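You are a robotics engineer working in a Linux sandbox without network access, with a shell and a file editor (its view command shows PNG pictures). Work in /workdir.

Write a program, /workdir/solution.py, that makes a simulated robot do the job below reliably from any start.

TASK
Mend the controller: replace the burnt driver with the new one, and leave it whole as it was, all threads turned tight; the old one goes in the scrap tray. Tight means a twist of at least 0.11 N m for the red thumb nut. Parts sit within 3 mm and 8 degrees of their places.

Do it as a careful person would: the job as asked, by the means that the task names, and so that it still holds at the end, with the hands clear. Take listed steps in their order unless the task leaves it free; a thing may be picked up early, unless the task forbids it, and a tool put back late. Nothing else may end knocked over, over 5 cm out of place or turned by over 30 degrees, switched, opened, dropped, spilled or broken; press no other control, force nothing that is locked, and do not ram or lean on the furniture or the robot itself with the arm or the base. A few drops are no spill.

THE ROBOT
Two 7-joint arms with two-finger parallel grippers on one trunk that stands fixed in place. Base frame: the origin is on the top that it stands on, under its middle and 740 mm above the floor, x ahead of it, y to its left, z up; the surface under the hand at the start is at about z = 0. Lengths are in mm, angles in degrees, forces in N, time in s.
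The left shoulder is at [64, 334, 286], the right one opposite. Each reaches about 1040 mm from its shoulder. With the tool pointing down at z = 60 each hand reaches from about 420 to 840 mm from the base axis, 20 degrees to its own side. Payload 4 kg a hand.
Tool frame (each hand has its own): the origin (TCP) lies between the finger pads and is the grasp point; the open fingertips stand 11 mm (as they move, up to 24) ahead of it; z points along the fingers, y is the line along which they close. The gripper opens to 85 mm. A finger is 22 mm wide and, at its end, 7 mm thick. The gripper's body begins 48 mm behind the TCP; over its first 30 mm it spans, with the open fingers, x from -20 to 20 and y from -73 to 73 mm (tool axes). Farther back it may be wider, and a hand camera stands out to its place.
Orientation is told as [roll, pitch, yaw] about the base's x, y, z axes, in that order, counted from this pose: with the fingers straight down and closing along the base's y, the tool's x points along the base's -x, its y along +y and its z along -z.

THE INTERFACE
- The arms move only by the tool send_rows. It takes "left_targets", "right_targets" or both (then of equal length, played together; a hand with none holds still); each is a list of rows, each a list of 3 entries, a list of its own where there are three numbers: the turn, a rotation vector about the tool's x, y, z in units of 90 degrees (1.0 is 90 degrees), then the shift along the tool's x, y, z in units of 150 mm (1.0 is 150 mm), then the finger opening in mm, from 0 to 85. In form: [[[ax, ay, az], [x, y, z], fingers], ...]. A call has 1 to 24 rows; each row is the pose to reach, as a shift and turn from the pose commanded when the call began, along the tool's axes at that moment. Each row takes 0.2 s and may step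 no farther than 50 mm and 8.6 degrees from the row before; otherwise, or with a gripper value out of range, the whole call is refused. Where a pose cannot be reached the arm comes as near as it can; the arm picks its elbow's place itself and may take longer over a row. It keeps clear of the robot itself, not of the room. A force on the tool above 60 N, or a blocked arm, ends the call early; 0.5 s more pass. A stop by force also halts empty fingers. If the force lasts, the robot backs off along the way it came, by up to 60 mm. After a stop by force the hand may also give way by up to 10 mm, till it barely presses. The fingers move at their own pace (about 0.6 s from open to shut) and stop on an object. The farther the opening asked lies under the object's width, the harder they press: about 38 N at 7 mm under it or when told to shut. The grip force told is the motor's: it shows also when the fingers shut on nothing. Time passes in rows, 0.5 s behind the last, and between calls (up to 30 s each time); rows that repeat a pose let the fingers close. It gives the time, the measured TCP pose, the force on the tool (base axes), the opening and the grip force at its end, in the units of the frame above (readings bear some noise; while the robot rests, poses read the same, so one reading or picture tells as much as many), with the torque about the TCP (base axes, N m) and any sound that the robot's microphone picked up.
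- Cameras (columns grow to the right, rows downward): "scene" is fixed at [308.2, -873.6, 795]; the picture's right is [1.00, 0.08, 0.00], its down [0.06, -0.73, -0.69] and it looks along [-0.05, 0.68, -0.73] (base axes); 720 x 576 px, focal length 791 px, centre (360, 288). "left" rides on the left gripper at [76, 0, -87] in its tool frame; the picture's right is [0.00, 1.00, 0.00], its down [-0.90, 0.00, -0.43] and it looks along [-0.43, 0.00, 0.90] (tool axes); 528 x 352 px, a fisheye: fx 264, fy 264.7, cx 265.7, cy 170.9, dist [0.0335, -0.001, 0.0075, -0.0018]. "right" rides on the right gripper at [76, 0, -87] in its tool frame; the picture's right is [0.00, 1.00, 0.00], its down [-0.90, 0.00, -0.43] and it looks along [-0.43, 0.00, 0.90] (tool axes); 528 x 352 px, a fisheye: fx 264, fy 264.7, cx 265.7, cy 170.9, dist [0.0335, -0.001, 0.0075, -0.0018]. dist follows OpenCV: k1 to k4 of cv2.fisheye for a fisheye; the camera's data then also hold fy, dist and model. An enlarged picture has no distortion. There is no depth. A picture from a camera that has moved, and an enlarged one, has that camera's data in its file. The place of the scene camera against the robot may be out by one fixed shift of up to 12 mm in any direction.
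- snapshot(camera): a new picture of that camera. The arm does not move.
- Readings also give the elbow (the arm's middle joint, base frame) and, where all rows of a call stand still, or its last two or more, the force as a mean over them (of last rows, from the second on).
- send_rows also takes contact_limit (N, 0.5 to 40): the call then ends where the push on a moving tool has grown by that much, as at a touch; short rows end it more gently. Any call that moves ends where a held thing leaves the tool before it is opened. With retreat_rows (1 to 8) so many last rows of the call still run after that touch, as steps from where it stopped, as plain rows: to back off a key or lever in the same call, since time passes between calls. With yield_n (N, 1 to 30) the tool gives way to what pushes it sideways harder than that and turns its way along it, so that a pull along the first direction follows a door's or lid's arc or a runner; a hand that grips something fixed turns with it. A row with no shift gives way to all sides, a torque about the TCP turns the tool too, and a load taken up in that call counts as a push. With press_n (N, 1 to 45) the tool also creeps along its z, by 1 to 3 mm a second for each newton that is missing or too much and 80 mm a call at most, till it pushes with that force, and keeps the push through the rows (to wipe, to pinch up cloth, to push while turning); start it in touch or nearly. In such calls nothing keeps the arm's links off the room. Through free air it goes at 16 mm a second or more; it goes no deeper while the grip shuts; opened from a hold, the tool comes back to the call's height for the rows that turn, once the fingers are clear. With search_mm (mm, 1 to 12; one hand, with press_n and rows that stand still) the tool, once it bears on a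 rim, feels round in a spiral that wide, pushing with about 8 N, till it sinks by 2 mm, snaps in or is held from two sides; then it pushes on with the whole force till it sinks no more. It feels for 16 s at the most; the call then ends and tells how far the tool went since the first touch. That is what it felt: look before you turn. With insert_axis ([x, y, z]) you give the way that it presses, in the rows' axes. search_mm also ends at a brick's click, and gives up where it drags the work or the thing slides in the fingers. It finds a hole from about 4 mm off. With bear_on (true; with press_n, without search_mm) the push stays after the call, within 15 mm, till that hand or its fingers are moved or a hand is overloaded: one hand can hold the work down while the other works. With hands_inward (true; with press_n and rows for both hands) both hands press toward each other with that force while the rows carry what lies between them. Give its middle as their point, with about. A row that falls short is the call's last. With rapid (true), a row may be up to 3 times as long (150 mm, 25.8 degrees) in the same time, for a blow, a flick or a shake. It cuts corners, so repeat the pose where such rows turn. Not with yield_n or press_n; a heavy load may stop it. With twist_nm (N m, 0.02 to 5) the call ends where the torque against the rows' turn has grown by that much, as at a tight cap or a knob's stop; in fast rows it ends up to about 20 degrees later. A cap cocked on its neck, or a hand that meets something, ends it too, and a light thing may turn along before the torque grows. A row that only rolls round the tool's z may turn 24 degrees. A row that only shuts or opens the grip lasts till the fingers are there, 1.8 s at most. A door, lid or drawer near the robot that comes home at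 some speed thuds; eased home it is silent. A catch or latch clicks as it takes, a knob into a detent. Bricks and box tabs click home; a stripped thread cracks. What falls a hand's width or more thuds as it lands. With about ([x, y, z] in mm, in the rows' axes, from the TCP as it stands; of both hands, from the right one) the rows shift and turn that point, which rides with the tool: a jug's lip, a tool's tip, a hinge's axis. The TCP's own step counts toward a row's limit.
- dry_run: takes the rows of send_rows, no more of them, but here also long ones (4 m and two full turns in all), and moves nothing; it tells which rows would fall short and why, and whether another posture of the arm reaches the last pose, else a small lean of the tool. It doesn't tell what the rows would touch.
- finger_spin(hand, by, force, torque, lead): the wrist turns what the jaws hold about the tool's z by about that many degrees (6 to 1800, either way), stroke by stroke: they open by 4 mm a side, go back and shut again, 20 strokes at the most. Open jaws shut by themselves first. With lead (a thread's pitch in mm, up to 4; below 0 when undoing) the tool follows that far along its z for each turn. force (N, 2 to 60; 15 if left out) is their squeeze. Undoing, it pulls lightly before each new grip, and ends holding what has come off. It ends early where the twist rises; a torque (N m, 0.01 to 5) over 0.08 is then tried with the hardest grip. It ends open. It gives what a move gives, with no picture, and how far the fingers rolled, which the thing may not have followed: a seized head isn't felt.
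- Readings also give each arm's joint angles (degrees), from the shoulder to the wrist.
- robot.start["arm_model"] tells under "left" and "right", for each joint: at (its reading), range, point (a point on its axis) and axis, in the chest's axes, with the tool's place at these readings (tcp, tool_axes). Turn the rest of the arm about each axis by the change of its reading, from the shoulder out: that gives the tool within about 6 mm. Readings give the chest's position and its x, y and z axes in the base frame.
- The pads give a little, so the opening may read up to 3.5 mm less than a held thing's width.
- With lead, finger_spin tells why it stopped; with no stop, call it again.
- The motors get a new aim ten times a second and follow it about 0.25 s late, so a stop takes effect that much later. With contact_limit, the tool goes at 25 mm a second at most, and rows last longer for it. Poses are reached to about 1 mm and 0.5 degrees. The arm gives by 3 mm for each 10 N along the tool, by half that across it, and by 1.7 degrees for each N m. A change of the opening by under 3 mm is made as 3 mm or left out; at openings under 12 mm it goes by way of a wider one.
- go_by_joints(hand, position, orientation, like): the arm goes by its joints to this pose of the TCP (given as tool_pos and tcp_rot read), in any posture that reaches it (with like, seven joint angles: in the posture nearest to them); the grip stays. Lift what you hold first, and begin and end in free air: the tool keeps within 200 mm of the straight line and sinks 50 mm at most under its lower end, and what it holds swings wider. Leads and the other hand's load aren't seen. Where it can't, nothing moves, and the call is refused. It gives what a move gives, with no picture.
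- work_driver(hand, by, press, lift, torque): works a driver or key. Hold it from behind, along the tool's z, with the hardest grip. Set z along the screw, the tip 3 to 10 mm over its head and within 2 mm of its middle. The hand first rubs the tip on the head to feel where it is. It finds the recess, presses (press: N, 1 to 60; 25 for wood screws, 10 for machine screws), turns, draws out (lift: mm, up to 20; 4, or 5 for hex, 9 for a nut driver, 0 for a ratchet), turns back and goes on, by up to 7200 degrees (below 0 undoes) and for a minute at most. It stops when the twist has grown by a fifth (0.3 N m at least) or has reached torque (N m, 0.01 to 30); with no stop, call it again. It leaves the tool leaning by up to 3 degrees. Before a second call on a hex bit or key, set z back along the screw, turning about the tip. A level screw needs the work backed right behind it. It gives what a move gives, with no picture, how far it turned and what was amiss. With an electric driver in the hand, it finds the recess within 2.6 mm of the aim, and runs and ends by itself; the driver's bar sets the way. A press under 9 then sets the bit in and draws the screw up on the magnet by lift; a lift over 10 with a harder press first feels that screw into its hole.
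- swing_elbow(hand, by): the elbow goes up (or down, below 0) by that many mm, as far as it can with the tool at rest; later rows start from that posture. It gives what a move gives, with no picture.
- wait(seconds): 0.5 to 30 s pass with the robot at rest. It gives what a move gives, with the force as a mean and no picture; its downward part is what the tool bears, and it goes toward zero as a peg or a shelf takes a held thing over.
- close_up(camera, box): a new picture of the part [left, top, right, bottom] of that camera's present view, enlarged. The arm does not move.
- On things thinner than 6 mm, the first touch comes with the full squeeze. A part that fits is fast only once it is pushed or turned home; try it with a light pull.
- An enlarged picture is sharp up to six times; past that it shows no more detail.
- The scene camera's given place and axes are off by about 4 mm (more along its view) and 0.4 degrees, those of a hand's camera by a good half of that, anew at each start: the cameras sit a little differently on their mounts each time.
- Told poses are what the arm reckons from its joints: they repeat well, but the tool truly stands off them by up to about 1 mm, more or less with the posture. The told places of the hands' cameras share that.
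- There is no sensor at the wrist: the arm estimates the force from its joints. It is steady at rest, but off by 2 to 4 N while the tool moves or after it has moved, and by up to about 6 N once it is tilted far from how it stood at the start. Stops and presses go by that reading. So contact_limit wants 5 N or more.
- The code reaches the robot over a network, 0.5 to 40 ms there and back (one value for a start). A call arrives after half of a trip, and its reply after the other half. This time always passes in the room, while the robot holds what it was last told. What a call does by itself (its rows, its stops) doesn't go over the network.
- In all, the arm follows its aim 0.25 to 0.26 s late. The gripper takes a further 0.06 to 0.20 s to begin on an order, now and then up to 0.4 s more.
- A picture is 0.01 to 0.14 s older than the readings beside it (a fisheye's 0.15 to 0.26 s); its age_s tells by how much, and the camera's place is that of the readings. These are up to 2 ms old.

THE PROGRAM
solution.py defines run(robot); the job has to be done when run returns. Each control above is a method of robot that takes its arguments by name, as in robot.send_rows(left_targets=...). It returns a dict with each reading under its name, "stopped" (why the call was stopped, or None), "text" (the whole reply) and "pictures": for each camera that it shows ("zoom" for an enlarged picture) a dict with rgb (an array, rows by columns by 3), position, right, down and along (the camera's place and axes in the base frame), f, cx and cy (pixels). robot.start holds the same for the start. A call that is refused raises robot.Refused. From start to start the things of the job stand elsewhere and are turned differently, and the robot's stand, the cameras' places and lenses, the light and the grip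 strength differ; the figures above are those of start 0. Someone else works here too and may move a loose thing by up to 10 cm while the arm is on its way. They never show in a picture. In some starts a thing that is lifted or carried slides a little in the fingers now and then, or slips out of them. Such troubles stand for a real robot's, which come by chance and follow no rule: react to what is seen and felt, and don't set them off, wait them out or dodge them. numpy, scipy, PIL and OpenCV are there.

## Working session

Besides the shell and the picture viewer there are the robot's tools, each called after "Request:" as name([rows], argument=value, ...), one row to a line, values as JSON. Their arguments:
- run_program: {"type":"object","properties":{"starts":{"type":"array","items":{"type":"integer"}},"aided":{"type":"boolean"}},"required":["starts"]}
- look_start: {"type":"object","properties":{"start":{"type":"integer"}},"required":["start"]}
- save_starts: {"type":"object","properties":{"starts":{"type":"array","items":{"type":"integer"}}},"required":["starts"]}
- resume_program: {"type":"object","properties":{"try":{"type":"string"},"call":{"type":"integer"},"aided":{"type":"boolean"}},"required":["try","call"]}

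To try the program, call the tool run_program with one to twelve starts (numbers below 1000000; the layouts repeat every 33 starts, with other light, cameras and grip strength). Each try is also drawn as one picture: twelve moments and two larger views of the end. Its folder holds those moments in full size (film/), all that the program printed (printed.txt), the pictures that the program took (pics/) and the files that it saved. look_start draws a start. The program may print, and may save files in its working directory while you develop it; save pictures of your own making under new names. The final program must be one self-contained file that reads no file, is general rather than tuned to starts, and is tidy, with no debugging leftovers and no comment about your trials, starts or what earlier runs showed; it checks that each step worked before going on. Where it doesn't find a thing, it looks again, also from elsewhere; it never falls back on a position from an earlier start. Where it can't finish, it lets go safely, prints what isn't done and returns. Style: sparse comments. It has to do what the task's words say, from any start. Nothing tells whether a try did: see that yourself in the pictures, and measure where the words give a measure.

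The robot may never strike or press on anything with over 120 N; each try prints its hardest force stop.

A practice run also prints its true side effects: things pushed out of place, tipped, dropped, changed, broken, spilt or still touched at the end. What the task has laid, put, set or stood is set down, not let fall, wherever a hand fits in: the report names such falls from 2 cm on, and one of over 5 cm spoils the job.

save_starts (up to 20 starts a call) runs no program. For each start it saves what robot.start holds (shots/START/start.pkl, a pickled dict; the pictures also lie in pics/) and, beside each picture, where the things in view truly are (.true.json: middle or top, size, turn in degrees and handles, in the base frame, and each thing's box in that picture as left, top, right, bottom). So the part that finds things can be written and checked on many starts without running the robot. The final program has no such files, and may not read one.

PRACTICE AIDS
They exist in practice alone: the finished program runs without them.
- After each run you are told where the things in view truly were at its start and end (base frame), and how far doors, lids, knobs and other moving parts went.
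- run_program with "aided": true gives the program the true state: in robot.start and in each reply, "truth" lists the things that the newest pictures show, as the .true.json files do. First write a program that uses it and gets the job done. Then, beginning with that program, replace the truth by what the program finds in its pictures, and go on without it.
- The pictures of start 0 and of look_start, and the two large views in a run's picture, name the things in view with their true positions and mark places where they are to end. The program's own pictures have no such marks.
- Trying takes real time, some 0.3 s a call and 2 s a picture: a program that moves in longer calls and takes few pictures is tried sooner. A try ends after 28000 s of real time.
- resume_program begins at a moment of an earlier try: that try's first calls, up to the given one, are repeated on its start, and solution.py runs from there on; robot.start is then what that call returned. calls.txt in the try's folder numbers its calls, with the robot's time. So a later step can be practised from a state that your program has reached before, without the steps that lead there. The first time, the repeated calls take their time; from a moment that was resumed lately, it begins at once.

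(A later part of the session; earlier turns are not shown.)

```bash
cd /workdir && cat src/1_basics.py src/2_views.py
```

```text
"""Mend the controller: open it, swap the burnt driver for the new one, close it again.

Lengths are in mm, angles in degrees. A hand's frame has its origin between the
fingertips and its z pointing back up the fingers; a part's has it under its middle.
"""
import itertools

import cv2
import numpy as np
from scipy.spatial.transform import Rotation

UP = np.array([0.0, 0.0, 1.0])
TOOL_AXES = np.diag([-1.0, 1.0, -1.0])
TCP = np.array([0.0, 0.0, 20.0])

# The controller, with its front toward -y.
STUD_X = 56.0
SOCKETS_X = (-32.0, 0.0, 32.0)
HOOD_SEAT, DRIVER_SEAT, NUT_SEAT = 16.0, 23.0, 56.0
THREAD_PITCH, THREAD_LENGTH = 0.8, 4.7


class Trouble(Exception):
    """A step did not work out."""


def spin(rotvec):
    return Rotation.from_rotvec(rotvec, degrees=True).as_matrix()


def rotvec_of(matrix):
    return Rotation.from_matrix(matrix).as_rotvec(degrees=True)


def wrap(angle, period=360):
    return (angle + period / 2) % period - period / 2


def length(v):
    return np.linalg.norm(v, axis=-1)


def bearing(v):
    return np.degrees(np.arctan2(v[..., 1], v[..., 0]))


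def heading(angle):
    a = np.radians(angle)
    return np.stack([np.cos(a), np.sin(a), 0 * a], -1)


def ramp(value, low, high):
    return np.clip((value - low) / (high - low), 0, 1)


def lattice(xs, ys, zs):
    return np.array(list(itertools.product(*map(np.atleast_1d, (xs, ys, zs)))), float)


def drum(x, y, zs, radius, n=24):
    ring = radius * heading(np.arange(n) * 360 / n)
    return np.vstack([ring + (x, y, z) for z in np.atleast_1d(zs)])


class Frame:
    """A place and orientation; calling it maps its own points outward."""

    def __init__(self, p, R=np.eye(3)):
        self.p, self.R = np.array(p, float), np.array(R, float)

    def __call__(self, points):
        return np.asarray(points, float) @ self.R.T + self.p

    def __matmul__(self, other):
        return Frame(self(other.p), self.R @ other.R)

    def inverse(self):
        return Frame(-self.p @ self.R, self.R.T)

    def shifted(self, by):
        return Frame(self.p + by, self.R)

    @property
    def yaw(self):
        return float(bearing(self.R[:, 0]))

    @property
    def tilt(self):
        return float(np.degrees(np.arccos(np.clip(self.R[2, 2], -1, 1))))


def level(x, y, z=0.0, yaw=0.0):
    return Frame((x, y, z), spin(yaw * UP))


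def apart(a, b):
    return float(length(a.p[:2] - b.p[:2]))
class View:
    """A picture, the camera that took it, and what of it the robot hides."""

    def __init__(self, picture, camera=None):
        self.rgb = picture["rgb"]
        axes = np.array([picture[k] for k in ("right", "down", "along")], float).T
        self.camera = camera or Frame(picture["position"], axes)
        self.focal = np.array([picture["f"], picture.get("fy", picture["f"])], float)
        self.centre = np.array([picture["cx"], picture["cy"]], float)
        self.fisheye = picture["dist"] if picture.get("model") == "fisheye" else None
        self.size = np.array(self.rgb.shape[1::-1])
        self.clear = np.ones(self.rgb.shape[:2], np.float32)
        self.colours = None

    def bent(self, angle):
        return angle * np.polyval([*self.fisheye[::-1], 1], angle ** 2)

    def pixels(self, local):
        across = length(local[..., :2]) + 1e-9
        if self.fisheye is None:
            scale = 1 / np.maximum(local[..., 2], 0.05 * across)
        else:
            scale = self.bent(np.minimum(np.arctan2(across, local[..., 2]), 1.6)) / across
        return self.centre + self.focal * local[..., :2] * scale[..., None]

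    def project(self, points):
        return self.pixels(self.camera.inverse()(points))

    def at_height(self, pixel, z):
        flat = (np.asarray(pixel, float) - self.centre) / self.focal
        if self.fisheye is not None:
            angles = np.linspace(0, 1.5, 300)
            radius = length(flat) + 1e-9
            flat = flat * (np.tan(np.interp(radius, self.bent(angles), angles)) / radius)[..., None]
        ray = flat @ self.camera.R[:, :2].T + self.camera.R[:, 2]
        return self.camera.p + ray * ((z - self.camera.p[2]) / np.minimum(ray[..., 2], -0.05))[..., None]

    def scale(self, point):
        """Pixels to a millimetre there."""
        local = self.camera.inverse()(point)
        return self.focal[0] / max(local[2] if self.fisheye is None else length(local), 1)

    def outline(self, points):
        return cv2.convexHull(self.project(points).astype(np.float32))[:, 0]

    def hide(self, points):
        if self.camera.inverse()(points)[:, 2].max() > 0:
            cv2.fillConvexPoly(self.clear, self.outline(points).astype(np.int32), 0)

    def colour(self, name):
        """How much each pixel, from 0 to 1, has that colour."""
        if self.colours is None:
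            self.colours = colour_maps(self.rgb, self.clear)
        return self.colours[name]


def colour_maps(rgb, clear):
    smooth = cv2.GaussianBlur(rgb.astype(np.float32), (0, 0), 0.8)
    r, g, b = np.moveaxis(np.log(smooth + 10), -1, 0)
    light = smooth.max(-1)
    light = light / np.percentile(light[clear > 0] if clear.any() else light, 70)
    greenish = cv2.GaussianBlur(g - (r + b) / 2, (0, 0), 1.0)
    maps = {
        "red": ramp(r - np.maximum(g, b), 0.25, 0.55) * ramp(g - b, 0.5, 0.35),
        "purple": ramp(np.minimum(r, b) - g, 0.04, 0.2) * ramp(b - g, 0.1, 0.3) * ramp(b - r, -0.2, -0.05),
        "yellow": ramp(np.minimum(r, g) - b, 0.22, 0.42) * ramp(r - g, -0.15, -0.05) * ramp(light, 0.35, 0.6),
        "blue": ramp(b - r, 0.25, 0.55) * ramp(g - r, 0.0, 0.15),
        "green": ramp(g - np.maximum(r, b), 0.2, 0.4),
        "table": ramp(greenish, 0.06, 0.1) * ramp(greenish, 0.32, 0.24) * ramp(light, 0.25, 0.4),
        "light": np.log(light + 0.1),
    }
    plain = 1 - np.maximum.reduce([maps[k] for k in ("red", "purple", "yellow", "blue", "green", "table")])
    maps["pale"] = plain * ramp(light, 0.6, 0.85)
    maps["dark"] = plain * ramp(light, 0.8, 0.55)
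    maps["shade"], maps["any"] = -maps["light"], 2 * maps["light"]
    return {name: image.astype(np.float32) for name, image in maps.items()}


def sample(image, pixels):
    grid = (pixels - 0.5).astype(np.float32).reshape(len(pixels), -1, 2)
    return cv2.remap(image, grid[..., 0], grid[..., 1], cv2.INTER_LINEAR).reshape(pixels.shape[:-1])


def blobs(view, colour, z):
    """Patches of a colour, as their place at height z and their area in mm2."""
    mask = (view.colour(colour) > 0.5).astype(np.uint8)
    mask = cv2.morphologyEx(mask, cv2.MORPH_CLOSE, np.ones((3, 3), np.uint8))
    _, _, stats, middles = cv2.connectedComponentsWithStats(mask)
    found = []
    for count, middle in zip(stats[1:, cv2.CC_STAT_AREA], middles[1:]):
        if count >= 10:
            place = view.at_height(middle + 0.5, z)
            found.append((place, count / view.scale(place) ** 2))
    return found


def floor_grid(centre, span, step, z=0.0):
    ticks = np.arange(-round(span / step), round(span / step) + 1) * step
    x, y = np.meshgrid(centre[0] + ticks, centre[1] + ticks, indexing="ij")
    return np.stack([x, y, np.full(x.shape, z)], -1)


def votes(views, colour, points):
    """+1 where the points show the colour, -1 where they show another, 0 where unseen."""
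    total = seen = 0
    for view in views:
        pixels = view.project(points)
        clear = sample(view.clear, pixels)
        total = total + clear * (2 * sample(view.colour(colour), pixels) - 1)
        seen = seen + clear
    return total / np.maximum(seen, 1)


def sweep(views, pattern, centre, span, step, yaws):
    """Tries a pattern of coloured points at every place and yaw; gives the best with its score."""
    pad = int(max(length(points[:, :2]).max() for points, _, _ in pattern) / step) + 2
    n = 2 * round(span / step) + 1
    layers = {}
    for points, colour, _ in pattern:
        for z in set(points[:, 2]):
            if (colour, z) not in layers:
                grid = floor_grid(centre, (n // 2 + pad) * step, step, centre[2] + z)
                layers[colour, z] = votes(views, colour, grid)
    whole = sum(abs(weight) for _, _, weight in pattern)
    best = (None, -2.0)
    for yaw in yaws:
        score = np.zeros((n, n), np.float32)
        turn = spin(yaw * UP).T / step
        for points, colour, weight in pattern:
            cells = np.rint(points @ turn).astype(int) + pad
            part = sum(layers[colour, z][i:i + n, j:j + n] for (i, j, _), z in zip(cells, points[:, 2]))
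            score += part * (weight / len(points) / whole)
        i, j = np.unravel_index(cv2.GaussianBlur(score, (0, 0), 0.7).argmax(), score.shape)
        if score[i, j] > best[1]:
            place = centre + step * np.array([i - n // 2, j - n // 2, 0])
            best = (level(*place, yaw), float(score[i, j]))
    return best


def match(views, pattern, centre, span, yaws, step=5):
    rough, _ = sweep(views, pattern, np.asarray(centre, float), span, step, yaws)
    return sweep(views, pattern, rough.p, 2 * step, 1.5, rough.yaw + np.arange(-6, 6.1, 1))


def edge_probes(view, parts, frame):
    """Points along the outlines of convex parts: place in the part, pixel, outward normal, part."""
    found = []
    hulls = [view.outline(frame(points)) for points, _ in parts]
    for k, (points, colour) in enumerate(parts):
        if colour is None:
            continue
        ring = points[cv2.convexHull(view.project(frame(points)).astype(np.float32), returnPoints=False)[:, 0]]
        for a, b in zip(ring, np.roll(ring, -1, 0)):
            ends = view.project(frame([a, b]))
            n = int(np.clip(length(ends[1] - ends[0]) / 7, 1, 24))
            local = a + (b - a) * ((np.arange(n) + 1) / (n + 1))[:, None]
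            pixel = view.project(frame(local))
            along = view.project(frame(local + (b - a) * 0.01)) - pixel
            normal = along[:, ::-1] * (1, -1) / (length(along)[:, None] + 1e-12)
            for row in zip(local, pixel, normal):
                outside = tuple(row[1] + row[2])
                covers = (hull for m, hull in enumerate(hulls) if m < k or m > k and parts[m][1] == colour)
                if all(cv2.pointPolygonTest(hull, outside, False) < 0 for hull in covers):
                    found.append((*row, k))
    return [np.array(column) for column in zip(*found)]


def edge_offsets(view, colour, pixel, normal, reach):
    """How far out along each normal the colour ends; NaN where it shows no end, and whether in view."""
    steps = np.arange(-np.ceil(reach) - 2, np.ceil(reach) + 2.1, 0.5)
    line = pixel[:, None] + normal[:, None] * steps[:, None]
    values = sample(view.colour(colour), line)
    clear = sample(view.clear, line) > 0.99
    fall = (values[:, :-8] - values[:, 8:]) * (clear[:, :-8] & clear[:, 8:])
    fall = np.abs(fall) if colour == "any" else fall
    steps = steps[4:-4]
    peak = (np.minimum(fall, 0.6 + 0.2 * fall) * (1 - 0.3 * np.abs(steps) / steps[-1])).argmax(1)
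    near = np.maximum(fall, 0) ** 3 * (np.abs(steps - steps[peak, None]) <= 2.5)
    offset = (near * steps).sum(1) / (near.sum(1) + 1e-12)
    return np.where(fall.max(1) > 0.25, offset, np.nan), clear[:, len(clear[0]) // 2]


def fit(view, parts, guess, freedom, reaches=(4, 2.5, 1.5, 0.8, 0.6)):
    """Pulls a model's outlines onto the picture's edges; gives its frame and the share of them that agree.

    Parts are convex, listed from front to back. Freedom is how far the guess may be
    off along and about the base's axes; reaches are the search ranges, round by round.
    """
    frame, moved, share = guess, np.zeros(6), 0.0
    freedom = np.asarray(freedom, float)
    if freedom.ndim == 1:
        freedom = np.diag(freedom)
    scale = view.scale(guess.p)
    for reach in reaches:
        reach = max(reach * scale, 2.0)
        probes = edge_probes(view, parts, frame)
        if not probes:
            return frame, 0.0
        local, pixel, normal, index = probes
        offset, seen = np.zeros(len(local)), np.zeros(len(local), bool)
        for k in set(index):
            own = index == k
            offset[own], seen[own] = edge_offsets(view, parts[k][1], pixel[own], normal[own], reach)
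        good = seen & np.isfinite(offset)
        if good.sum() < 8:
            return frame, 0.0
        world, pixel, normal, offset = frame(local[good]), pixel[good], normal[good], offset[good]
        slope = np.stack([((view.project(world + 0.01 * e) - pixel) * normal).sum(1) * 100 for e in np.eye(3)], 1)
        slope = np.hstack([slope, np.radians(np.cross(world - frame.p, slope))]) @ freedom
        noise, step = max(0.4 * scale, 1.5), np.zeros(6)
        for width in (1.0, 0.6, 0.4, 0.3):
            weight = 1 / (1 + ((offset - slope @ step) / (width * reach)) ** 2) ** 2 / noise ** 2
            step = np.linalg.solve((slope.T * weight) @ slope + np.eye(6), (slope.T * weight) @ offset - moved)
        moved += step
        change = freedom @ step
        frame = Frame(frame.p + change[:3], spin(change[3:]) @ frame.R)
        agree = np.abs(offset - slope @ step) < max(0.6 * scale, 1.3)
        share = agree.sum() / max(seen.sum(), 0.3 * len(seen))
    return frame, float(share)
```

```bash
cd /workdir && cat src/3_models.py src/4_arm.py
```

```text
def on_leaflet(marks):
    return np.array([(x, -94 + 0.53 * z, z) for x, z, *_ in marks], float)


# Patterns, for finding things from afar: points, their colour and their weight.
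LEAFLET_PATTERN = [
    (on_leaflet([(-164, 89), (-107, 71), (-83, 115), (-33, 97), (32, 76), (90, 61), (177, 61)]), "red", 1.5),
    (on_leaflet([(-21, 200), (-1, 195), (19, 190)]), "purple", 0.5),
    (on_leaflet([(-160, 160), (-130, 145), (-100, 150), (134, 61), (100, 35), (170, 35), (25, 35)]), "pale", -1),
    (on_leaflet(lattice(np.linspace(-198, 198, 8), (15, 135, 215), 0)), "pale", 2),
    (lattice(np.linspace(-200, 200, 7), -108, 0), "table", 1),
]
HOOD_TOP = lattice((-64, -40, -26, 26, 40, 64), (-22, 22), 40)
FAN = np.vstack([drum(0, 0, 40, 13, 6), drum(0, 0, 40, 5, 3)])
HOOD_PATTERN = [
    (HOOD_TOP, "pale", 2), (drum(0, 0, 40, 24, 8), "pale", 1), (FAN, "dark", 2),
    (np.vstack([lattice((-50, 50), (-50, 50), 0), lattice((-90, 90), (-15, 15), 0)]), "pale", -1),
]
TERMINALS = lattice((-39, -32, -25, -7, 0, 7, 25, 32, 39), 39.5, 22)
CLOSED_PATTERN = [
    (np.vstack([drum(x, 0, 66, 5, 3) for x in (-STUD_X, STUD_X)]), "red", 2),
    (HOOD_TOP + HOOD_SEAT * UP, "pale", 2), (FAN + HOOD_SEAT * UP, "dark", 1),
    (lattice((-72, -58, 58, 72), (-37, 37), 12), "dark", 1),
]
HOODED_PATTERN = CLOSED_PATTERN[1:]
OPEN_PATTERN = [
    (TERMINALS, "green", 2), (lattice((-48, 48), (-14, -6, 2), 21), "blue", 1),
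    (lattice(SOCKETS_X, (-3, 6), 35), "purple", 1),
    (np.vstack([lattice((-72, 72), (-35, 0, 35), 16), lattice((-40, 0, 40), -36, 16)]), "dark", 1),
]
TRAY_PATTERN = [
    (np.vstack([lattice((-50, 0, 50), (-38, 0, 38), 26), lattice((-45, 45), (-33, 33), 4)]), "red", 1),
    (np.vstack([lattice((-63, 63), (-30, 0, 30), (0, 28)), lattice((-40, 0, 40), (-51, 51), (0, 28))]), "red", -1),
]

# Outlines, for measuring things from near: convex parts and the colour that ends at their edge.
NUT_PARTS = [(drum(0, 0, (4, 13), 10.45), "red")]
HOOD_PARTS = [(drum(0, 0, 40, 19.4, 48), "shade"), (lattice((-68, 68), (-28, 28), 40), "any")]
HOLE_PARTS = [(drum(x, 0, 40, 3.25), "shade") for x in (-STUD_X, STUD_X)]
DRIVER_BOARD = lattice((-10.5, 10.5), (-13, 13), (8.4, 9.8))
HEAT_SINK = lattice((-7, 7), (-4.45, 9.45), (9.8, 22))
TRIMMER = drum(0, -9.35, (9.8, 14.2), 2.9, 16)


def driver_parts(colour, eye):
    parts = [(HEAT_SINK, colour), (DRIVER_BOARD, colour)]
    parts.insert(2 if eye[2] < 10 else 0 if eye[1] < -4 else 1, (TRIMMER, "yellow"))
    return parts


def board_parts(filled):
    """The open controller, with drivers in the sockets at these x."""
    drivers = [(part + (x, 0, DRIVER_SEAT), None) for x in filled for part in (HEAT_SINK, DRIVER_BOARD, TRIMMER)]
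    sockets = [(lattice((x - 12, x + 12), (-14, 14), (21, 30)), None) for x in SOCKETS_X]
    dots = [(drum(x, -18, 21, 2.4, 16), "yellow") for x in SOCKETS_X]
    terminals = [(lattice((x - 11, x + 11), (31.5, 40.5), (16, 26)), "green") for x in SOCKETS_X]
    return drivers + sockets + dots + terminals + [(lattice((-61.5, 61.5), (-21.5, 21.5), 21), "blue")]


def finger_parts(opening):
    """Both fingertips as the hand's camera sees them, in the hand's frame."""
    parts = [(lattice(-10.25, (1.75, 6.85), (-1.2, 33)), "light"),
             (lattice((-10.25, 12), (-2, 20), (32, 60)), None),
             (lattice((-10.25, 9.1), (-0.15, 6.85), (-1.2, 34)), "shade"),
             (np.vstack([lattice(-10.25, (4, 10.5), 7.85), lattice(-10.25, (4, 12.35), (12.5, 34))]), "shade")]
    return [((points + (0, opening / 2, 0)) * (1, side, 1), colour) for side in (-1, 1) for points, colour in parts]


class Thing:
    """Something on the table: where it was last seen, how to find it and how to hold it."""

    pattern = colour = None
    period = 360
    handle, grip_yaws, opening, squeeze = (0, 0, 0), (0, 180), 85, 0
    balls = np.zeros((0, 4))

    def __init__(self, name, size):
        self.name, self.size = name, np.array(size, float)
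        self.frame = self.held = None

    def box(self, margin=0.0):
        x, y, z = self.size / (2, 2, 1) + margin
        return lattice((-x, x), (-y, y), (-margin, z))

    def covers(self, points, margin=0.0):
        return (np.abs(self.frame.inverse()(points)[..., :2]) < self.size[:2] / 2 + margin).all(-1)

    def parts(self, eye):
        return []


class Tray(Thing):
    pattern, period = TRAY_PATTERN, 180

    def __init__(self):
        super().__init__("scrap tray", (110, 85, 28))


class Controller(Thing):
    def __init__(self):
        super().__init__("controller", (156, 84, 66))
        self.pattern, self.filled = CLOSED_PATTERN, list(SOCKETS_X)

    def parts(self, eye):
        if self.pattern is OPEN_PATTERN:
            return board_parts(self.filled)
        return [(points + HOOD_SEAT * UP, colour) for points, colour in HOOD_PARTS]


class Hood(Thing):
    pattern, period = HOOD_PATTERN, 180
    handle, opening, squeeze = (0, 0, 22), 78, 50
    balls = np.array([(x, 0, 0, 37) for x in (-48, 0, 48)], float)

    def __init__(self):
        super().__init__("hood", (136, 56, 40))

    def parts(self, eye):
        return HOLE_PARTS + HOOD_PARTS


class Nut(Thing):
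    colour, period = "red", 0
    handle, grip_yaws, opening, squeeze = (0, 0, 6.5), range(0, 360, 15), 36, 16

    def __init__(self, stud_x):
        super().__init__("thumb nut", (21, 21, 13))
        self.stud_x = stud_x

    def parts(self, eye):
        return NUT_PARTS


class Driver(Thing):
    handle, opening, squeeze = (0, 2.5, 19), 28, 8

    def __init__(self, name, colour):
        super().__init__(name, (21, 26, 22))
        self.colour = colour

    def parts(self, eye):
        return driver_parts(self.colour, eye)
UPPER_ARM, FOREARM, WRIST = 420.8, 314.4, 329.5
NEAREST, FARTHEST = 246.5, 731.0
TWIST_LIMIT = 163


def hand_balls(opening):
    """Spheres (x, y, z, radius) that cover a hand, in its frame."""
    half = opening / 2
    pairs = [(0, half + 5, 7, 12), (0, half + 10, 28, 14), (0, half + 16, 55, 18), (0, 42, 82, 24), (-55, 25, 185, 32)]
    middle = [(0, 0, 95, 38), (-82, 0, 114, 26), (52, 0, 117, 26)] + [(0, 0, z, 45) for z in range(135, 340, 48)]
    return np.array(middle + pairs + [(x, -y, z, r) for x, y, z, r in pairs], float)


def hand_blocks(opening):
    """Convex pieces of a hand that its own camera looks past."""
    half, tip = opening / 2, 20 - np.interp(opening, (0, 15, 30, 60, 85), (23.7, 24.2, 23.5, 18.6, 10.9))
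    side = [lattice((-11.7, 11.7), (half - 0.3, half + 7.5), (tip - 0.7, tip + 38)),
            lattice((-12, 12), (half + 5, half + 17), (tip + 7, tip + 40)),
            np.vstack([lattice((-19, 19), (half - 1, half + 24), tip + 36), lattice((-19, 19), (5, 45 + half), 70)])]
    return side + [block * (1, -1, 1) for block in side] + [lattice((-25, 25), (-45, 45), (66, 100))]


def chain(a, b, radius, n):
    t = np.linspace(0, 1, n)[:, None]
    points = np.asarray(a, float)[..., None, :] * (1 - t) + np.asarray(b, float)[..., None, :] * t
    return np.concatenate([points, np.full((*points.shape[:-1], 1), radius)], -1)


class Arm:
    """One arm with its hand and camera. A stance is (x, y, z, yaw, pitch) of the hand."""

    def __init__(self, robot, side):
        self.robot, self.side, self.reply = robot, side, robot.start
        chest = Frame(robot.start["chest position"], np.transpose(robot.start["chest axes"]))
        joints = chest(robot.start["arm_model"][side]["point"])
        self.shoulder = np.array([*joints[0, :2], joints[1, 2]])
        self.frame = self.measured()
        self.order = min(self.read("opening"), 85.0)
        self.load = None
        self.lens = View(robot.start["pictures"][side])
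        self.mount = self.frame.inverse() @ self.lens.camera
        self.mount.R = spin(rotvec_of(self.mount.R))
        self.calibrated = False
        self.failed = []

    def read(self, name):
        return self.reply[f"{self.side}_{name}"]

    def measured(self):
        R = Rotation.from_euler("xyz", self.read("tcp_rot"), degrees=True).as_matrix()
        return Frame(np.array(self.read("tool_pos")) - R @ TCP, R)

    @property
    def stance(self):
        return stance_of(self.frame)

    def posture(self, stances):
        """Hand axes, leaning a little where the reach needs it, and that lean."""
        R = Rotation.from_euler("ZY", stances[:, 3:], degrees=True).as_matrix()
        wrist = stances[:, :3] + WRIST * R[:, :, 2] - self.shoulder
        radius = length(wrist[:, :2])
        low, high = (np.sqrt(np.maximum(r ** 2 - wrist[:, 2] ** 2, 0)) for r in (NEAREST, FARTHEST))
        lean = np.degrees((np.clip(radius, np.maximum(low, 170), high) - radius) / WRIST)
        return spin(heading(bearing(wrist) + 90) * lean[:, None]) @ R, np.abs(lean)

    def frame_at(self, stance):
        return Frame(stance[:3], self.posture(np.array([stance], float))[0][0])

    def polar(self, stances):
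        """(bearing, radius, z, twist of the wrist, pitch) about the arm's foot."""
        out = stances[..., :2] - self.shoulder[:2]
        twist = wrap(stances[..., 3] - bearing(out) - 180)
        return np.stack([bearing(out), length(out), stances[..., 2], twist, stances[..., 4]], -1)

    def unpolar(self, polars):
        turn, radius, z, twist, pitch = polars.T
        place = self.shoulder + radius[:, None] * heading(turn)
        return np.stack([place[:, 0], place[:, 1], z, turn + twist + 180, pitch], -1)

    def elbow_circle(self, wrists):
        span = np.clip(length(wrists - self.shoulder), 150, UPPER_ARM + FOREARM - 1)[..., None]
        axis = (wrists - self.shoulder) / length(wrists - self.shoulder)[..., None]
        out = (UPPER_ARM ** 2 - FOREARM ** 2 + span ** 2) / (2 * span)
        aside = heading(bearing(axis) + 90) * np.sqrt(UPPER_ARM ** 2 - out ** 2)
        return self.shoulder + out * axis, np.cross(axis, aside), aside

    def link_balls(self, wrists, elbows):
        return np.concatenate([chain(self.shoulder, elbows, 58, 7)[..., 2:, :], chain(elbows, wrists, 52, 6)], -2)

    def balls(self):
        """Spheres that cover the arm as it stands."""
        hand = hand_balls(self.read("opening"))
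        hand[:, :3] = self.frame(hand[:, :3])
        elbow = np.array(self.read("elbow"))
        return np.vstack([hand, chain(self.shoulder, elbow, 58, 9), chain(elbow, self.frame(WRIST * UP), 52, 7)])

    def elbow_aside(self):
        """How far the elbow has swung out of the upright plane, as an angle and a distance."""
        middle, top, aside = self.elbow_circle(self.frame(WRIST * UP))
        out = np.array(self.read("elbow")) - middle
        return abs(np.degrees(np.arctan2(out @ aside, out @ top))), abs(out @ aside) / length(aside)

    def raise_elbow(self, beyond=22):
        for _ in range(2):
            angle, distance = self.elbow_aside()
            if angle < beyond or distance < 40:
                return
            try:
                self.reply = self.robot.swing_elbow(hand=self.side, by=250)
            except self.robot.Refused:
                return

    def send(self, frames, orders=None, **options):
        """Plays one row for each frame; gives why the call stopped early, if it did."""
        orders = orders or [self.order] * len(frames)
        tool = Frame(self.frame(TCP), self.frame.R @ TOOL_AXES).inverse()
        rows = [[(rotvec_of(tool.R @ f.R @ TOOL_AXES) / 90).tolist(), (tool(f(TCP)) / 150).tolist(), float(order)]
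                for f, order in zip(frames, orders)]
        self.reply = self.robot.send_rows(**{f"{self.side}_targets": rows}, **options)
        self.order = orders[-1]
        stopped = self.reply["stopped"]
        self.frame = self.measured() if stopped or "press_n" in options else frames[-1]
        return stopped

    def settle(self, gain=0.5):
        """In free air: draws the reckoned pose toward the noisy reading."""
        now = self.measured()
        shift, turn = now.p - self.frame.p, rotvec_of(now.R @ self.frame.R.T)
        if length(shift) > 2 or length(turn) > 1.5:
            gain = 1.0
        self.frame = Frame(self.frame.p + gain * shift, spin(gain * turn) @ self.frame.R)

    def spaced(self, corners, step=42.0):
        """Frames, at most a row apart, from here through these."""
        frames = []
        for start, end in zip([self.frame] + corners, corners):
            shift, turn = end.p - start.p, rotvec_of(end.R @ start.R.T)
            n = int(np.ceil(max(length(shift) / step, length(turn) / 8.4, 1)))
            frames += [Frame(start.p + shift * t, spin(turn * t) @ start.R) for t in np.arange(1, n + 1) / n]
        return frames

    def line(self, goal, step=30.0, order=None, **options):
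        """Goes straight to a frame near by, in one call."""
        frames = self.spaced([goal], max(step, length(goal.p - self.frame.p) / 23.9))
        return self.send(frames, None if order is None else [order] * len(frames), **options)

    def rise(self, by, step=30.0, **options):
        return self.line(self.frame.shifted(by * UP), step, **options)

    def fingers(self, order):
        self.send([self.frame], [order])
        return self.read("opening")

    def grips(self, thing):
        return thing.squeeze + 1.5 < self.read("opening") < thing.squeeze + 10 and self.read("finger_force") > 5

    def picture(self, points=None, border=8):
        """The whole view, or the part of it round these points enlarged."""
        camera = self.frame @ self.mount
        if points is None:
            view = View(self.robot.snapshot(camera=self.side)["pictures"][self.side], camera)
        else:
            pixels = self.lens.pixels(camera.inverse()(points))
            low, high = pixels.min(0), pixels.max(0)
            half = np.clip((high - low).max() / 2 + border, 44, self.lens.size.min() / 2 - 1)
            middle = np.clip((low + high) / 2, half, self.lens.size - half)
            box = [int(v) for v in (*(middle - half), *(middle + half))]
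            view = View(self.robot.close_up(camera=self.side, box=box)["pictures"]["zoom"], camera)
        for block in hand_blocks(self.read("opening")):
            view.hide(self.frame(block))
        return view


def stance_of(frame):
    return np.array([*frame.p, bearing(frame.R[:, 1]) - 90, np.degrees(np.arctan2(-frame.R[2, 0], frame.R[2, 2]))])
```

```bash
cd /workdir && cat src/5_room.py src/6_sight.py
```

```text
TRAVEL_HEIGHT, REST_HEIGHT = 110.0, 370.0
CELL = 6
BALL = np.vstack([drum(0, 0, 0, 1, 10), drum(0, 0, (-0.7, 0.7), 0.7, 8), UP, -UP])
CAMERA_POST = np.vstack([chain((-10, 0, 115), (-150, 0, 725), 23, 26), chain((-100, 0, 790), (-160, 0, 780), 65, 2),
                         chain((-85, 14, 95), (52, 14, 95), 18, 9), chain((-85, -14, 95), (52, -14, 95), 18, 9),
                         chain((0, 0, 15), (0, 0, 55), 46, 3)])
LEAFLET = np.vstack([lattice((-210, 210), (-96, 100), 0), lattice((-210, 210), 48, 268)])


def outside(*depths):
    """Distance from a convex body, given how far beyond each of its faces a point lies."""
    depths = np.stack(depths, -1)
    return length(np.maximum(depths, 0)) + np.minimum(depths.max(-1), 0)


def gap_between(balls, others):
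    low, high = balls[..., :3].min((0, 1)) - 200, balls[..., :3].max((0, 1)) + 200
    gap = np.full(len(balls), 200.0)
    for other in others[((others[:, :3] > low) & (others[:, :3] < high)).all(1)]:
        gap = np.minimum(gap, (length(balls[..., :3] - other[:3]) - balls[..., 3]).min(1) - other[3])
    return gap


class Room:
    """What stands round the arms: where the table is bare and where a hand may go."""

    def __init__(self, arms, things):
        self.arms, self.things = arms, things
        self.fixed = np.vstack([CAMERA_POST] + [chain(a.shoulder * (1, 1, 0.05), a.shoulder, 53, 9) for a in arms])
        self.cells = floor_grid((150, 0), 900, CELL)
        self.table, self.bare, self.seen = (np.zeros(self.cells.shape[:2], bool) for _ in range(3))
        self.visited = np.vstack([self.fixed] + [arm.balls() for arm in arms])
        self.leaflet = self.walls = self.rim = None
        self.random = np.random.default_rng(0)

    def mask_robot(self, view, viewer=None):
        for ball in np.vstack([self.fixed] + [arm.balls() for arm in self.arms if arm is not viewer]):
            if view.camera.inverse()(ball[:3])[2] > ball[3]:
                view.hide(ball[:3] + ball[3] * BALL)
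        return view

    def note(self, view):
        """Adds a wide view to the map of the table."""
        vote = votes([view], "table", self.cells)
        vote[length(self.cells - view.camera.p) > 3 * view.camera.p[2]] = 0
        self.seen |= vote != 0
        self.table |= cv2.morphologyEx((vote > 0.3).astype(np.uint8), cv2.MORPH_OPEN, np.ones((3, 3))) > 0
        self.bare = self.table & (vote > -0.6)
        _, labels, stats, _ = cv2.connectedComponentsWithStats(self.table.astype(np.uint8))
        wide = self.cells[self.table & (stats[labels, cv2.CC_STAT_AREA] > 150)]
        feet = [arm.shoulder for arm in self.arms] + [np.zeros(3)]
        self.rim = cv2.convexHull(np.vstack([wide, *feet])[:, :2].astype(np.float32))[:, 0]
        self.place_walls()

    def place_walls(self):
        """A wall may stand anywhere behind the leaflet, beyond the table seen so far."""
        angles = np.arange(0, 360, 15) if self.leaflet is None else self.leaflet.yaw + 90 + np.arange(-21, 22, 3)
        normals = heading(angles)
        reached = (self.visited[:, :3] @ normals.T + self.visited[:, 3:] + 15).max(0)
        self.walls = normals, np.maximum((self.rim @ normals[:, :2].T).max(0), reached)

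    def on_table(self, point, margin=0):
        return cv2.pointPolygonTest(self.rim, (float(point[0]), float(point[1])), True) > margin

    def bare_spots(self, radius, mover):
        """Places with that much bare table round them, and how much more they have."""
        free = self.bare.copy()
        for thing in self.things:
            if thing is not mover and thing.frame is not None:
                free &= ~thing.covers(self.cells, 12)
        spare = cv2.distanceTransform(free.astype(np.uint8), cv2.DIST_L2, 5)[::3, ::3] * CELL - radius
        return self.cells[::3, ::3][spare > 0], spare[spare > 0]

    def clearance(self, arm, stances, opening, load=None, lean=8.0, swing=25.0, others=False, beside=None):
        """The room left round the arm at each stance; below zero it cannot go there."""
        stances = np.atleast_2d(stances)
        R, leaning = arm.posture(stances)
        own = hand_balls(opening) if load is None else np.vstack([hand_balls(opening), load.balls])
        hand = np.tile(own, (len(R), 1, 1))
        hand[..., :3] = stances[:, None, :3] + np.einsum("nij,mj->nmi", R, own[:, :3])
        wrists = stances[:, :3] + WRIST * R[:, :, 2]
        middle, top, aside = arm.elbow_circle(wrists)
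        angle = np.radians(swing).reshape(-1, 1)
        links = [arm.link_balls(wrists, middle + top * np.cos(a) + aside * np.sin(a)) for a in (angle, -angle)]
        whole = np.concatenate([hand] + links, 1)
        points, radii = whole[..., :3], whole[..., 3]
        gaps = [(lean - leaning) * 8, (TWIST_LIMIT - np.abs(arm.polar(stances)[:, 3])) * 2,
                (168 - np.abs(arm.polar(stances)[:, 0])) * 2, gap_between(hand, self.fixed),
                gap_between(arm.link_balls(wrists, middle + top), CAMERA_POST),
                ((self.walls[1] - points @ self.walls[0].T).min(-1) - radii).min(1) - 10]
        if self.leaflet is None:
            gaps.append((points[..., 2] - radii).min(1) - 280)
        else:
            x, y, z = np.moveaxis(self.leaflet.inverse()(points), -1, 0)
            slant = np.maximum.reduce([(-96 - y + 0.53 * z) / 1.132, (y - 100 + 0.19 * z) / 1.018, z - 268])
            gaps.append((outside(np.abs(x) - 210, slant) - radii).min(1) - 10)
        if others:
            gaps += [gap_between(whole, other.balls()) - 10 for other in self.arms if other is not arm]
        for thing in self.things if beside else ():
            if thing is not beside and thing.frame is not None:
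                depths = np.abs(thing.frame.inverse()(hand[..., :3]) - thing.size * UP / 2) - thing.size / 2
                gap = (outside(*np.moveaxis(depths, -1, 0)) - hand[..., 3]).min(1) + 3
                gaps.append(np.where(thing.covers(stances[:, :3]), np.inf, gap))
        return np.min(gaps, 0)

    def route(self, arm, goal, opening):
        """Stances, a row apart, that lead round the arm's foot and over the work to the goal."""
        first, last = arm.polar(arm.stance), arm.polar(goal)

        def lifted(polar, z):
            return np.array([*polar[:2], max(polar[2], z), *polar[3:]])

        def rows(corners):
            path = [corners[0][None]]
            for a, b in zip(corners, corners[1:]):
                turn, out, up, twist, pitch = b - a
                travel = length(np.array([np.radians(turn) * max(a[1], b[1]), out, up]))
                n = int(np.ceil(max(travel / 36, np.hypot(turn + twist, pitch) / 7.2, abs(twist) / 11) - 0.01))
                path.append(np.linspace(a, b, n + 1)[1:])
            return arm.unpolar(np.vstack(path))

        plans = []
        for z in (TRAVEL_HEIGHT, 200, 330, max(first[2], last[2], TRAVEL_HEIGHT)):
            a, b = lifted(first, z), lifted(last, z)
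            mixes = itertools.product((0, 1), (0, 1), (0.5,), (0, 0.5, 1), (0.5,))
            vias = [(a + b) / 2] + [a + (b - a) * mix for mix in mixes]
            for _ in range(25):
                via = a + (b - a) * self.random.random(5) + self.random.normal(size=5) * (12, 90, 0, 45, 0)
                vias.append(np.clip(via, (-165, 230, 0, -155, -90), (165, 700, 500, 155, 90)))
            plans += [rows([first, a, via, b, last]) for via in vias]
        ends = self.clearance(arm, [arm.stance, goal], opening, arm.load, others=True)
        best, best_slack = None, -np.inf
        for path in sorted(plans, key=len):
            fine = np.repeat(path, 2, 0)
            fine = (fine[1:] + fine[:-1]) / 2
            room = self.clearance(arm, fine, opening, arm.load, others=True)
            count = np.arange(len(fine))
            slack = (room - np.minimum(12, np.minimum(ends[0] + count, ends[1] + count[::-1]))).min()
            if slack > -2:
                return path[1:]
            if slack > best_slack and room.min() > min(0, ends.min()) - 3:
                best, best_slack = path[1:], slack
        if best is None:
            raise Trouble(f"the {arm.side} arm has no clear way there")
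        return best

    def lookouts(self, arm, points):
        """Stances from which the hand's camera sees these points, with the share that each sees."""
        polars = self.random.uniform((-150, 200, 210, -140, 0), (150, 640, 360, 140, 0), (2500, 5))
        stances = arm.unpolar(polars)
        stances = stances[length(stances[:, None, :2] - points[:, :2]).min(1) < 260][:500]
        if len(stances):
            stances = stances[self.clearance(arm, stances, 85, lean=4) > 25]
        shares = []
        for stance in stances:
            camera = level(*stance[:4]) @ arm.mount
            pixels = arm.lens.pixels(camera.inverse()(points)) / arm.lens.size
            rays, balls = points - camera.p, self.fixed[:, :3] - camera.p
            nearest = rays[:, None] * np.clip(rays @ balls.T / length(rays)[:, None] ** 2, 0, 1)[..., None]
            unblocked = (length(nearest - balls) > self.fixed[:, 3] + 8).all(1)
            inside = ((pixels > (0.12, 0.05)) & (pixels < (0.88, 0.58))).all(1)
            shares.append((unblocked * inside * ramp(length(rays), 1100, 300)).mean())
        return stances, np.array(shares)
class Sight:
    """Finds things: roughly from afar, and exactly from near with a hand's camera."""

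    def __init__(self, robot):
        self.robot = robot
        self.arms = [Arm(robot, "left"), Arm(robot, "right")]
        self.controller, self.hood, self.tray = Controller(), Hood(), Tray()
        self.nuts = [Nut(-STUD_X), Nut(STUD_X)]
        self.spare, self.burnt = Driver("new driver", "purple"), Driver("burnt driver", "dark")
        self.things = [self.controller, self.hood, self.tray, self.spare, self.burnt, *self.nuts]
        self.room = Room(self.arms, self.things)
        self.scene_shift = np.zeros(3)

    def scene_view(self):
        view = View(self.robot.snapshot(camera="scene")["pictures"]["scene"])
        view.camera = view.camera.shifted(self.scene_shift)
        self.room.note(self.room.mask_robot(view))
        return view

    def hand_view(self, arm):
        view = self.room.mask_robot(arm.picture(), arm)
        if arm.load:
            view.hide((arm.frame @ arm.load.held)(arm.load.box(4)))
        self.room.note(view)
        return view

    def calibrate(self, arm):
        """Places a hand's camera by where it sees the finger pads."""
        parts = finger_parts(arm.fingers(22))
        view = arm.picture(arm.frame(lattice(-11, (-23, 23), (-4, 31))), border=14)
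        view.clear[:] = 1
        fits = [fit(view, parts, arm.frame @ Frame(start), (3, 3, 4, 0, 0, 0), (2.5, 1.5, 1, 0.6, 0.4))
                for start in lattice((-2.5, 2.5), (-3, 0, 3), 0)]
        frame, share = max(fits, key=lambda result: result[1])
        if share > 0.75:
            arm.mount, arm.calibrated = frame.inverse() @ view.camera, True

    def lookalikes(self, thing, view):
        """Outlines of what else has the thing's colour."""
        bodies = [] if self.room.leaflet is None else [self.room.leaflet(LEAFLET * (0.96, 0.9, 1) + 20 * UP)]
        for other in self.things:
            alike = other.colour == thing.colour or other is (self.tray if thing.colour == "red" else self.controller)
            if alike and other is not thing and other.frame is not None and other.held is None:
                if other is not self.controller:
                    bodies.append(other.frame(other.box(2)))
                elif other.pattern is OPEN_PATTERN:
                    bodies += [other.frame(thing.box(3) + (x, 0, DRIVER_SEAT)) for x in other.filled]
        return [view.outline(body) for body in bodies]

    def spot(self, thing, views, span):
        """The thing's rough frame within span of its last place, or None."""
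        last = thing.frame or level(150, 0)
        if thing.pattern:
            turn = thing.period / 2 if span > 40 else 16
            found, score = match(views, thing.pattern, last.p, span, last.yaw + np.arange(-turn, turn + 1, 8))
            if thing.pattern is not OPEN_PATTERN:
                found = level(*found.p, last.yaw + wrap(found.yaw - last.yaw, 180))
            return found if score > 0.5 else None
        places = []
        for view in views:
            others = self.lookalikes(thing, view)
            for place, area in blobs(view, thing.colour, last.p[2] + 0.62 * thing.size[2]):
                pixel = tuple(view.project(place))
                if 130 < area < 900 and all(cv2.pointPolygonTest(hull, pixel, False) < 0 for hull in others):
                    if length(place[:2] - last.p[:2]) < span and self.room.on_table(place):
                        places.append(level(*place[:2], last.p[2], last.yaw))
            if places:
                return min(places, key=lambda frame: apart(frame, last))
        return None

    def measure(self, thing, arm, doubt=15):
        """Measures a thing that stands near its last place; tells whether it does."""
        view = arm.picture(thing.frame(thing.box() * (1, 1, 0.9) + np.sign(thing.box()) * (doubt, doubt, 0)))
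        if arm.load:
            view.hide((arm.frame @ arm.load.held)(arm.load.box(2)))
        guesses = [thing.frame]
        if rough := self.spot(thing, [view], 40):
            turns = range(0, 360, 20) if isinstance(thing, Driver) else [0]
            guesses += [rough @ level(0, 0, 0, turn) for turn in turns]
        best, best_share = None, 0.55
        for guess in guesses:
            frame, share = fit(view, thing.parts(guess.inverse()(view.camera.p)), guess, (5, 5, 0.05, 0, 0, 10))
            if share > best_share:
                best, best_share = frame, share
            if share > 0.93:
                break
        if best is not None:
            thing.frame = level(*best.p[:2], thing.frame.p[2], best.yaw if thing.period else thing.frame.yaw)
        return best is not None

    def measure_held(self, arm):
        """Measures how the load sits in the fingers; tells whether that could be seen."""
        thing = arm.load
        guess = arm.frame @ thing.held
        view = arm.picture(guess(thing.box(6)))
        freedom = np.kron(np.eye(2), arm.frame.R) * (3, 0.5, 2, 0.5, 3, 1)
        frame, share = fit(view, thing.parts(guess.inverse()(view.camera.p)), guess, freedom, (6, 4, 2.5, 1.5, 0.8, 0.6))
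        if share > 0.55:
            thing.held = arm.frame.inverse() @ frame
        return share > 0.55
```

```bash
cd /workdir && cat src/7_hands.py
```

```text
HOVER = 36.0


def place_of(frame):
    return np.array([*frame.p, frame.yaw])


def holding_stances(places, grips):
    """The hand's stances for grips (stances in a thing's frame) on it at places (x, y, z, yaw)."""
    places, grips = np.atleast_2d(places), np.atleast_2d(grips)
    out = grips[:, :1] * heading(places[:, 3]) + grips[:, 1:2] * heading(places[:, 3] + 90) + grips[:, 2:3] * UP
    return np.column_stack([places[:, :3] + out, places[:, 3] + grips[:, 3], 0 * places[:, 3] + grips[:, 4]])


def turned_places(points, step=15):
    return np.array([(*point, yaw) for point in np.atleast_2d(points) for yaw in range(0, 360, step)])


class Hands(Sight):
    """Moves the arms about, picks things up and sets them down."""

    def travel(self, arm, goal, order=None):
        goal = np.array(goal, float)
        order = arm.order if order is None else order
        opening = max(order, arm.read("opening"))
        for _ in range(4):
            target = arm.frame_at(goal)
            if apart(arm.frame, target) < 12 and length(rotvec_of(target.R @ arm.frame.R.T)) < 12:
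                stopped = arm.line(target, order=order)
            else:
                stopped = self.follow(arm, self.room.route(arm, goal, opening), order)
            self.check_hold(arm)
            arm.raise_elbow(10 if stopped else 22)
            arm.settle(0.3)
            if length(arm.frame.p - target.p) < 3 and length(rotvec_of(target.R @ arm.frame.R.T)) < 2:
                return
        raise Trouble(f"the {arm.side} arm does not get there")

    def follow(self, arm, path, order):
        """Plays a route in pieces, so that the elbow can be raised between them."""
        turning = np.cumsum(np.abs(np.diff(arm.polar(np.vstack([arm.stance, path]))[:, [0, 3]], axis=0)).max(1))
        pieces = int(max(np.ceil(turning[-1] / 70), np.ceil(len(path) / 24)))
        for k, piece in enumerate(np.array_split(path, pieces)):
            if k:
                arm.raise_elbow()
            frames = arm.spaced([arm.frame_at(stance) for stance in piece])
            for first in range(0, len(frames), 24):
                part = frames[first:first + 24]
                high = np.maximum.accumulate([frame.p[2] > TRAVEL_HEIGHT - 5 for frame in part])
                if stopped := arm.send(part, [order if clear else arm.order for clear in high]):
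                    return stopped
            arm.settle(0.3)
        return None

    def rest(self, arm):
        """Puts an arm where it is out of the other one's way."""
        worker = next(other for other in self.arms if other is not arm)
        work = [thing.frame.p[:2] for thing in self.things if thing.frame is not None] + [worker.frame.p[:2]]
        lanes = np.vstack([np.linspace(worker.shoulder[:2], point, 8) for point in work])
        now = arm.polar(arm.stance)
        polars = np.array([now] + [(turn, radius, REST_HEIGHT, np.clip(now[3], -140, 140), 0)
                                   for turn in range(-150, 151, 10) for radius in (260, 350, 440)])
        stances = arm.unpolar(polars)
        away = length(stances[:, None, :2] - lanes).min(1)
        room = self.room.clearance(arm, stances, 85, others=True)
        score = np.minimum(away, 380) + 8 * np.minimum(room, 30) - 0.7 * np.abs(polars[:, 0] - now[0])
        score[0] += 30 if now[2] > REST_HEIGHT - 20 else -np.inf
        if score.argmax():
            self.travel(arm, stances[score.argmax()])

    def use(self, arm):
        for other in self.arms:
            if other is not arm:
                self.rest(other)
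        if not arm.calibrated and not arm.load and arm.frame.p[2] > TRAVEL_HEIGHT - 15:
            self.calibrate(arm)

    def effort(self, arm, stances):
        """About how many seconds it takes to get there."""
        change = np.abs(arm.polar(stances) - arm.polar(arm.stance))
        others_low = any(other.frame.p[2] < REST_HEIGHT - 20 for other in self.arms if other is not arm)
        return change[:, 0] / 30 + change[:, 3] / 25 + length(change[:, 1:3]) / 180 + 6 * others_low

    def scout(self, points):
        """Takes a hand's camera to where it sees most of these points."""
        points = points[::len(points) // 80 + 1]
        choices = []
        for arm in [arm for arm in self.arms if arm.load] or self.arms:
            stances, shares = self.room.lookouts(arm, points)
            if len(stances):
                scores = shares - 0.012 * self.effort(arm, stances)
                choices.append((scores.max(), arm, stances[scores.argmax()]))
        if not choices:
            raise Trouble("no hand can get a view there")
        _, arm, stance = max(choices, key=lambda choice: choice[0])
        self.use(arm)
        self.travel(arm, stance)
        return self.hand_view(arm)

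    def locate(self, thing, arm=None):
        """Looks for a thing round its last place, then from elsewhere, then all over the table."""
        room = self.room
        room.seen[:] = False
        views = ([self.hand_view(arm)] if arm else []) + [self.scene_view()]
        centre = (thing.frame or self.controller.frame or level(200, 0)).p * (1, 1, 0)
        for span in (150, 150, 300, 300, 450, 450, 600, 600) if thing.frame else (350, 350, 450, 450, 600, 600):
            if found := self.spot(thing, views, span + 100 if thing.frame else 750):
                thing.frame = found
                return
            near = length(room.cells - centre) < span
            unseen = [cell for cell in room.cells[near & ~room.seen][::5] if room.on_table(cell, 20)]
            views = [self.scout(np.vstack(unseen + [room.cells[near][::60]]))]
        raise Trouble(f"the {thing.name} is nowhere to be seen")

    def rate(self, arm, thing, stances):
        """The room for working at these stances, coming from above."""
        beside = thing if stances[:, 2].max() < 30 else None
        low = self.room.clearance(arm, stances, thing.opening, thing, lean=2.5, beside=beside)
        high = np.column_stack([stances[:, :2], np.full(len(stances), TRAVEL_HEIGHT), stances[:, 3:]])
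        room = np.minimum(low, self.room.clearance(arm, high, thing.opening, thing))
        for failed in arm.failed:
            room -= 30 * ((length(stances[:, :2] - failed[:2]) < 20) & (np.abs(wrap(stances[:, 3] - failed[3])) < 40))
        return room

    def grips(self, thing, pitches=(0,), yaws=None):
        x, y, z = thing.handle
        return np.array([(x, y, z + 0.13 * abs(pitch), yaw, pitch)
                         for yaw in yaws or thing.grip_yaws for pitch in pitches])

    def onward(self, arm, thing, grips, goals):
        """For each grip, the most room that it leaves at any of the goals for this arm."""
        if goals is None:
            return np.full(len(grips), np.inf)
        if arm not in goals:
            return np.full(len(grips), -np.inf)
        return np.array([self.rate(arm, thing, holding_stances(goals[arm], grip)).max() for grip in grips])

    def choose_grip(self, thing, goals):
        """An arm and a grip for the thing, and whether they also serve at its goal."""
        loose = thing.frame.p[2] < 8
        yaws = range(0, 360, 90) if loose and isinstance(thing, Driver) else None
        leaning = self.grips(thing, range(-24, 25, 3) if loose else range(-6, 7, 2), yaws)
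        for grips, ends in ((self.grips(thing), goals), (leaning, None)):
            stances = holding_stances(place_of(thing.frame), grips)
            choices = []
            for arm in self.arms:
                room = np.minimum(self.rate(arm, thing, stances), self.onward(arm, thing, grips, ends))
                scores = np.minimum(room, 18) - self.effort(arm, stances) - 0.8 * np.abs(grips[:, 4])
                choices += [(score, arm, grip) for score, grip, gap in zip(scores, grips, room) if gap > 0]
            if choices:
                return *max(choices, key=lambda choice: choice[0])[1:], ends is goals
        raise Trouble(f"neither hand can get at the {thing.name}")

    def hover(self, arm, stance, order=None, height=HOVER):
        self.use(arm)
        try:
            self.travel(arm, stance + (0, 0, height, 0, 0), order)
        except Trouble:
            arm.failed.append(stance)
            raise

    def approach(self, thing, choose):
        """Brings an open hand over the thing, until it is seen to be right under it."""
        for _ in range(7):
            arm, grip, *more = choose()
            self.hover(arm, holding_stances(place_of(thing.frame), grip)[0], thing.opening)
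            expected = thing.frame
            if not self.measure(thing, arm):
                self.find_again(thing, arm)
            elif apart(thing.frame, expected) < 6 and abs(wrap(thing.frame.yaw - expected.yaw)) < 8:
                return arm, grip, *more
        raise Trouble(f"the {thing.name} cannot be made out")

    def find_again(self, thing, arm):
        """A part that is still on the controller has moved with it."""
        carrier = self.controller if thing.frame.p[2] > 8 else thing
        on_carrier = carrier.frame.inverse() @ thing.frame
        self.travel(arm, np.r_[arm.stance[:2], max(arm.stance[2], 150), arm.stance[3:]])
        self.locate(carrier, arm)
        thing.frame = carrier.frame @ on_carrier

    def go_down_to(self, arm, thing, grip):
        target = arm.frame_at(holding_stances(place_of(thing.frame), grip)[0])
        arm.line(target.shifted((thing.size[2] - grip[2] + 9) * UP))
        if arm.line(target, 4, contact_limit=9) and arm.frame.p[2] > target.p[2] + 2:
            arm.rise(HOVER)
            raise Trouble(f"the fingers met something beside the {thing.name}")

    def grasp(self, arm, thing):
        arm.fingers(thing.squeeze)
        if not arm.grips(thing):
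            arm.fingers(thing.opening)
            arm.rise(HOVER)
            raise Trouble(f"the fingers missed the {thing.name}")
        arm.load, thing.held = thing, arm.frame.inverse() @ thing.frame

    def check_hold(self, arm):
        thing = arm.load
        if thing and not arm.grips(thing):
            fallen = arm.frame @ thing.held
            thing.frame, thing.held, arm.load = level(*fallen.p[:2], 0, fallen.yaw), None, None
            raise Trouble(f"the {thing.name} slipped out")

    def fetch(self, thing, goals):
        """Gets the thing into a hand that can take it to one of the goals, by way of the table if need be."""
        for _ in range(4):
            arm, grip, serves = self.approach(thing, lambda: self.choose_grip(thing, goals))
            self.go_down_to(arm, thing, grip)
            self.grasp(arm, thing)
            self.lift(arm)
            if serves:
                return arm
            self.put_aside(arm, goals)
        raise Trouble(f"the {thing.name} cannot be brought to its place")

    def lift(self, arm):
        thing = arm.load
        if thing.frame.p[2] > 8 and arm.rise(24, 3, contact_limit=30) and arm.grips(thing):
            self.let_go(arm, thing.frame)
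            raise Trouble(f"the {thing.name} does not come loose")
        self.check_hold(arm)

    def put_aside(self, arm, goals=None):
        """Sets the load down on bare table; with goals, so that a hand can take it on to them."""
        thing = arm.load
        self.scene_view()
        points, spare = self.room.bare_spots(thing.size.max() / 2 + (10 if thing is self.hood else 28), thing)
        cost = length(points - self.controller.frame.p) / 15 - np.minimum(spare, 25) / 2.5
        nearest = np.argsort(cost)[:500]
        if not len(nearest):
            raise Trouble(f"there is no room for the {thing.name}")
        places, cost = turned_places(points[nearest], 20), np.repeat(cost[nearest], 18)
        stances = holding_stances(places, stance_of(thing.held.inverse()))
        room = self.rate(arm, thing, stances)
        if goals is not None:
            grips = self.grips(thing)
            takers = [self.rate(other, thing, holding_stances(places, grip)) for other in self.arms
                      for grip in grips[self.onward(other, thing, grips, goals) > 0][::len(grips) // 4 or 1]]
            room = np.minimum(room, np.max(takers or [0 * room], 0))
        if room.max() <= 0:
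            raise Trouble(f"there is no room for the {thing.name}")
        best = np.where(room > 0, np.minimum(room, 20) - cost - self.effort(arm, stances), -np.inf).argmax()
        self.set_down(arm, level(*places[best]))

    def holding_at(self, arm, frame):
        """The hand's stance that puts its load at this frame."""
        return stance_of(frame @ arm.load.held.inverse())

    def lower(self, arm, frame, start=12.0, force=6.0, beyond=4.0):
        """Eases the load down to a frame until it bears; gives how far above that it stopped."""
        target = arm.frame_at(self.holding_at(arm, frame))
        arm.line(target.shifted(start * UP))
        self.check_hold(arm)
        arm.line(target.shifted(-beyond * UP), 1.5, contact_limit=force)
        self.check_hold(arm)
        return arm.measured().p[2] - target.p[2]

    def set_down(self, arm, frame):
        self.hover(arm, self.holding_at(arm, frame), height=12)
        self.lower(arm, frame)
        self.let_go(arm, frame)

    def let_go(self, arm, frame):
        thing = arm.load
        arm.fingers(thing.opening)
        thing.frame, thing.held, arm.load = frame, None, None
        arm.rise(HOVER, 18)
        arm.settle()
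```

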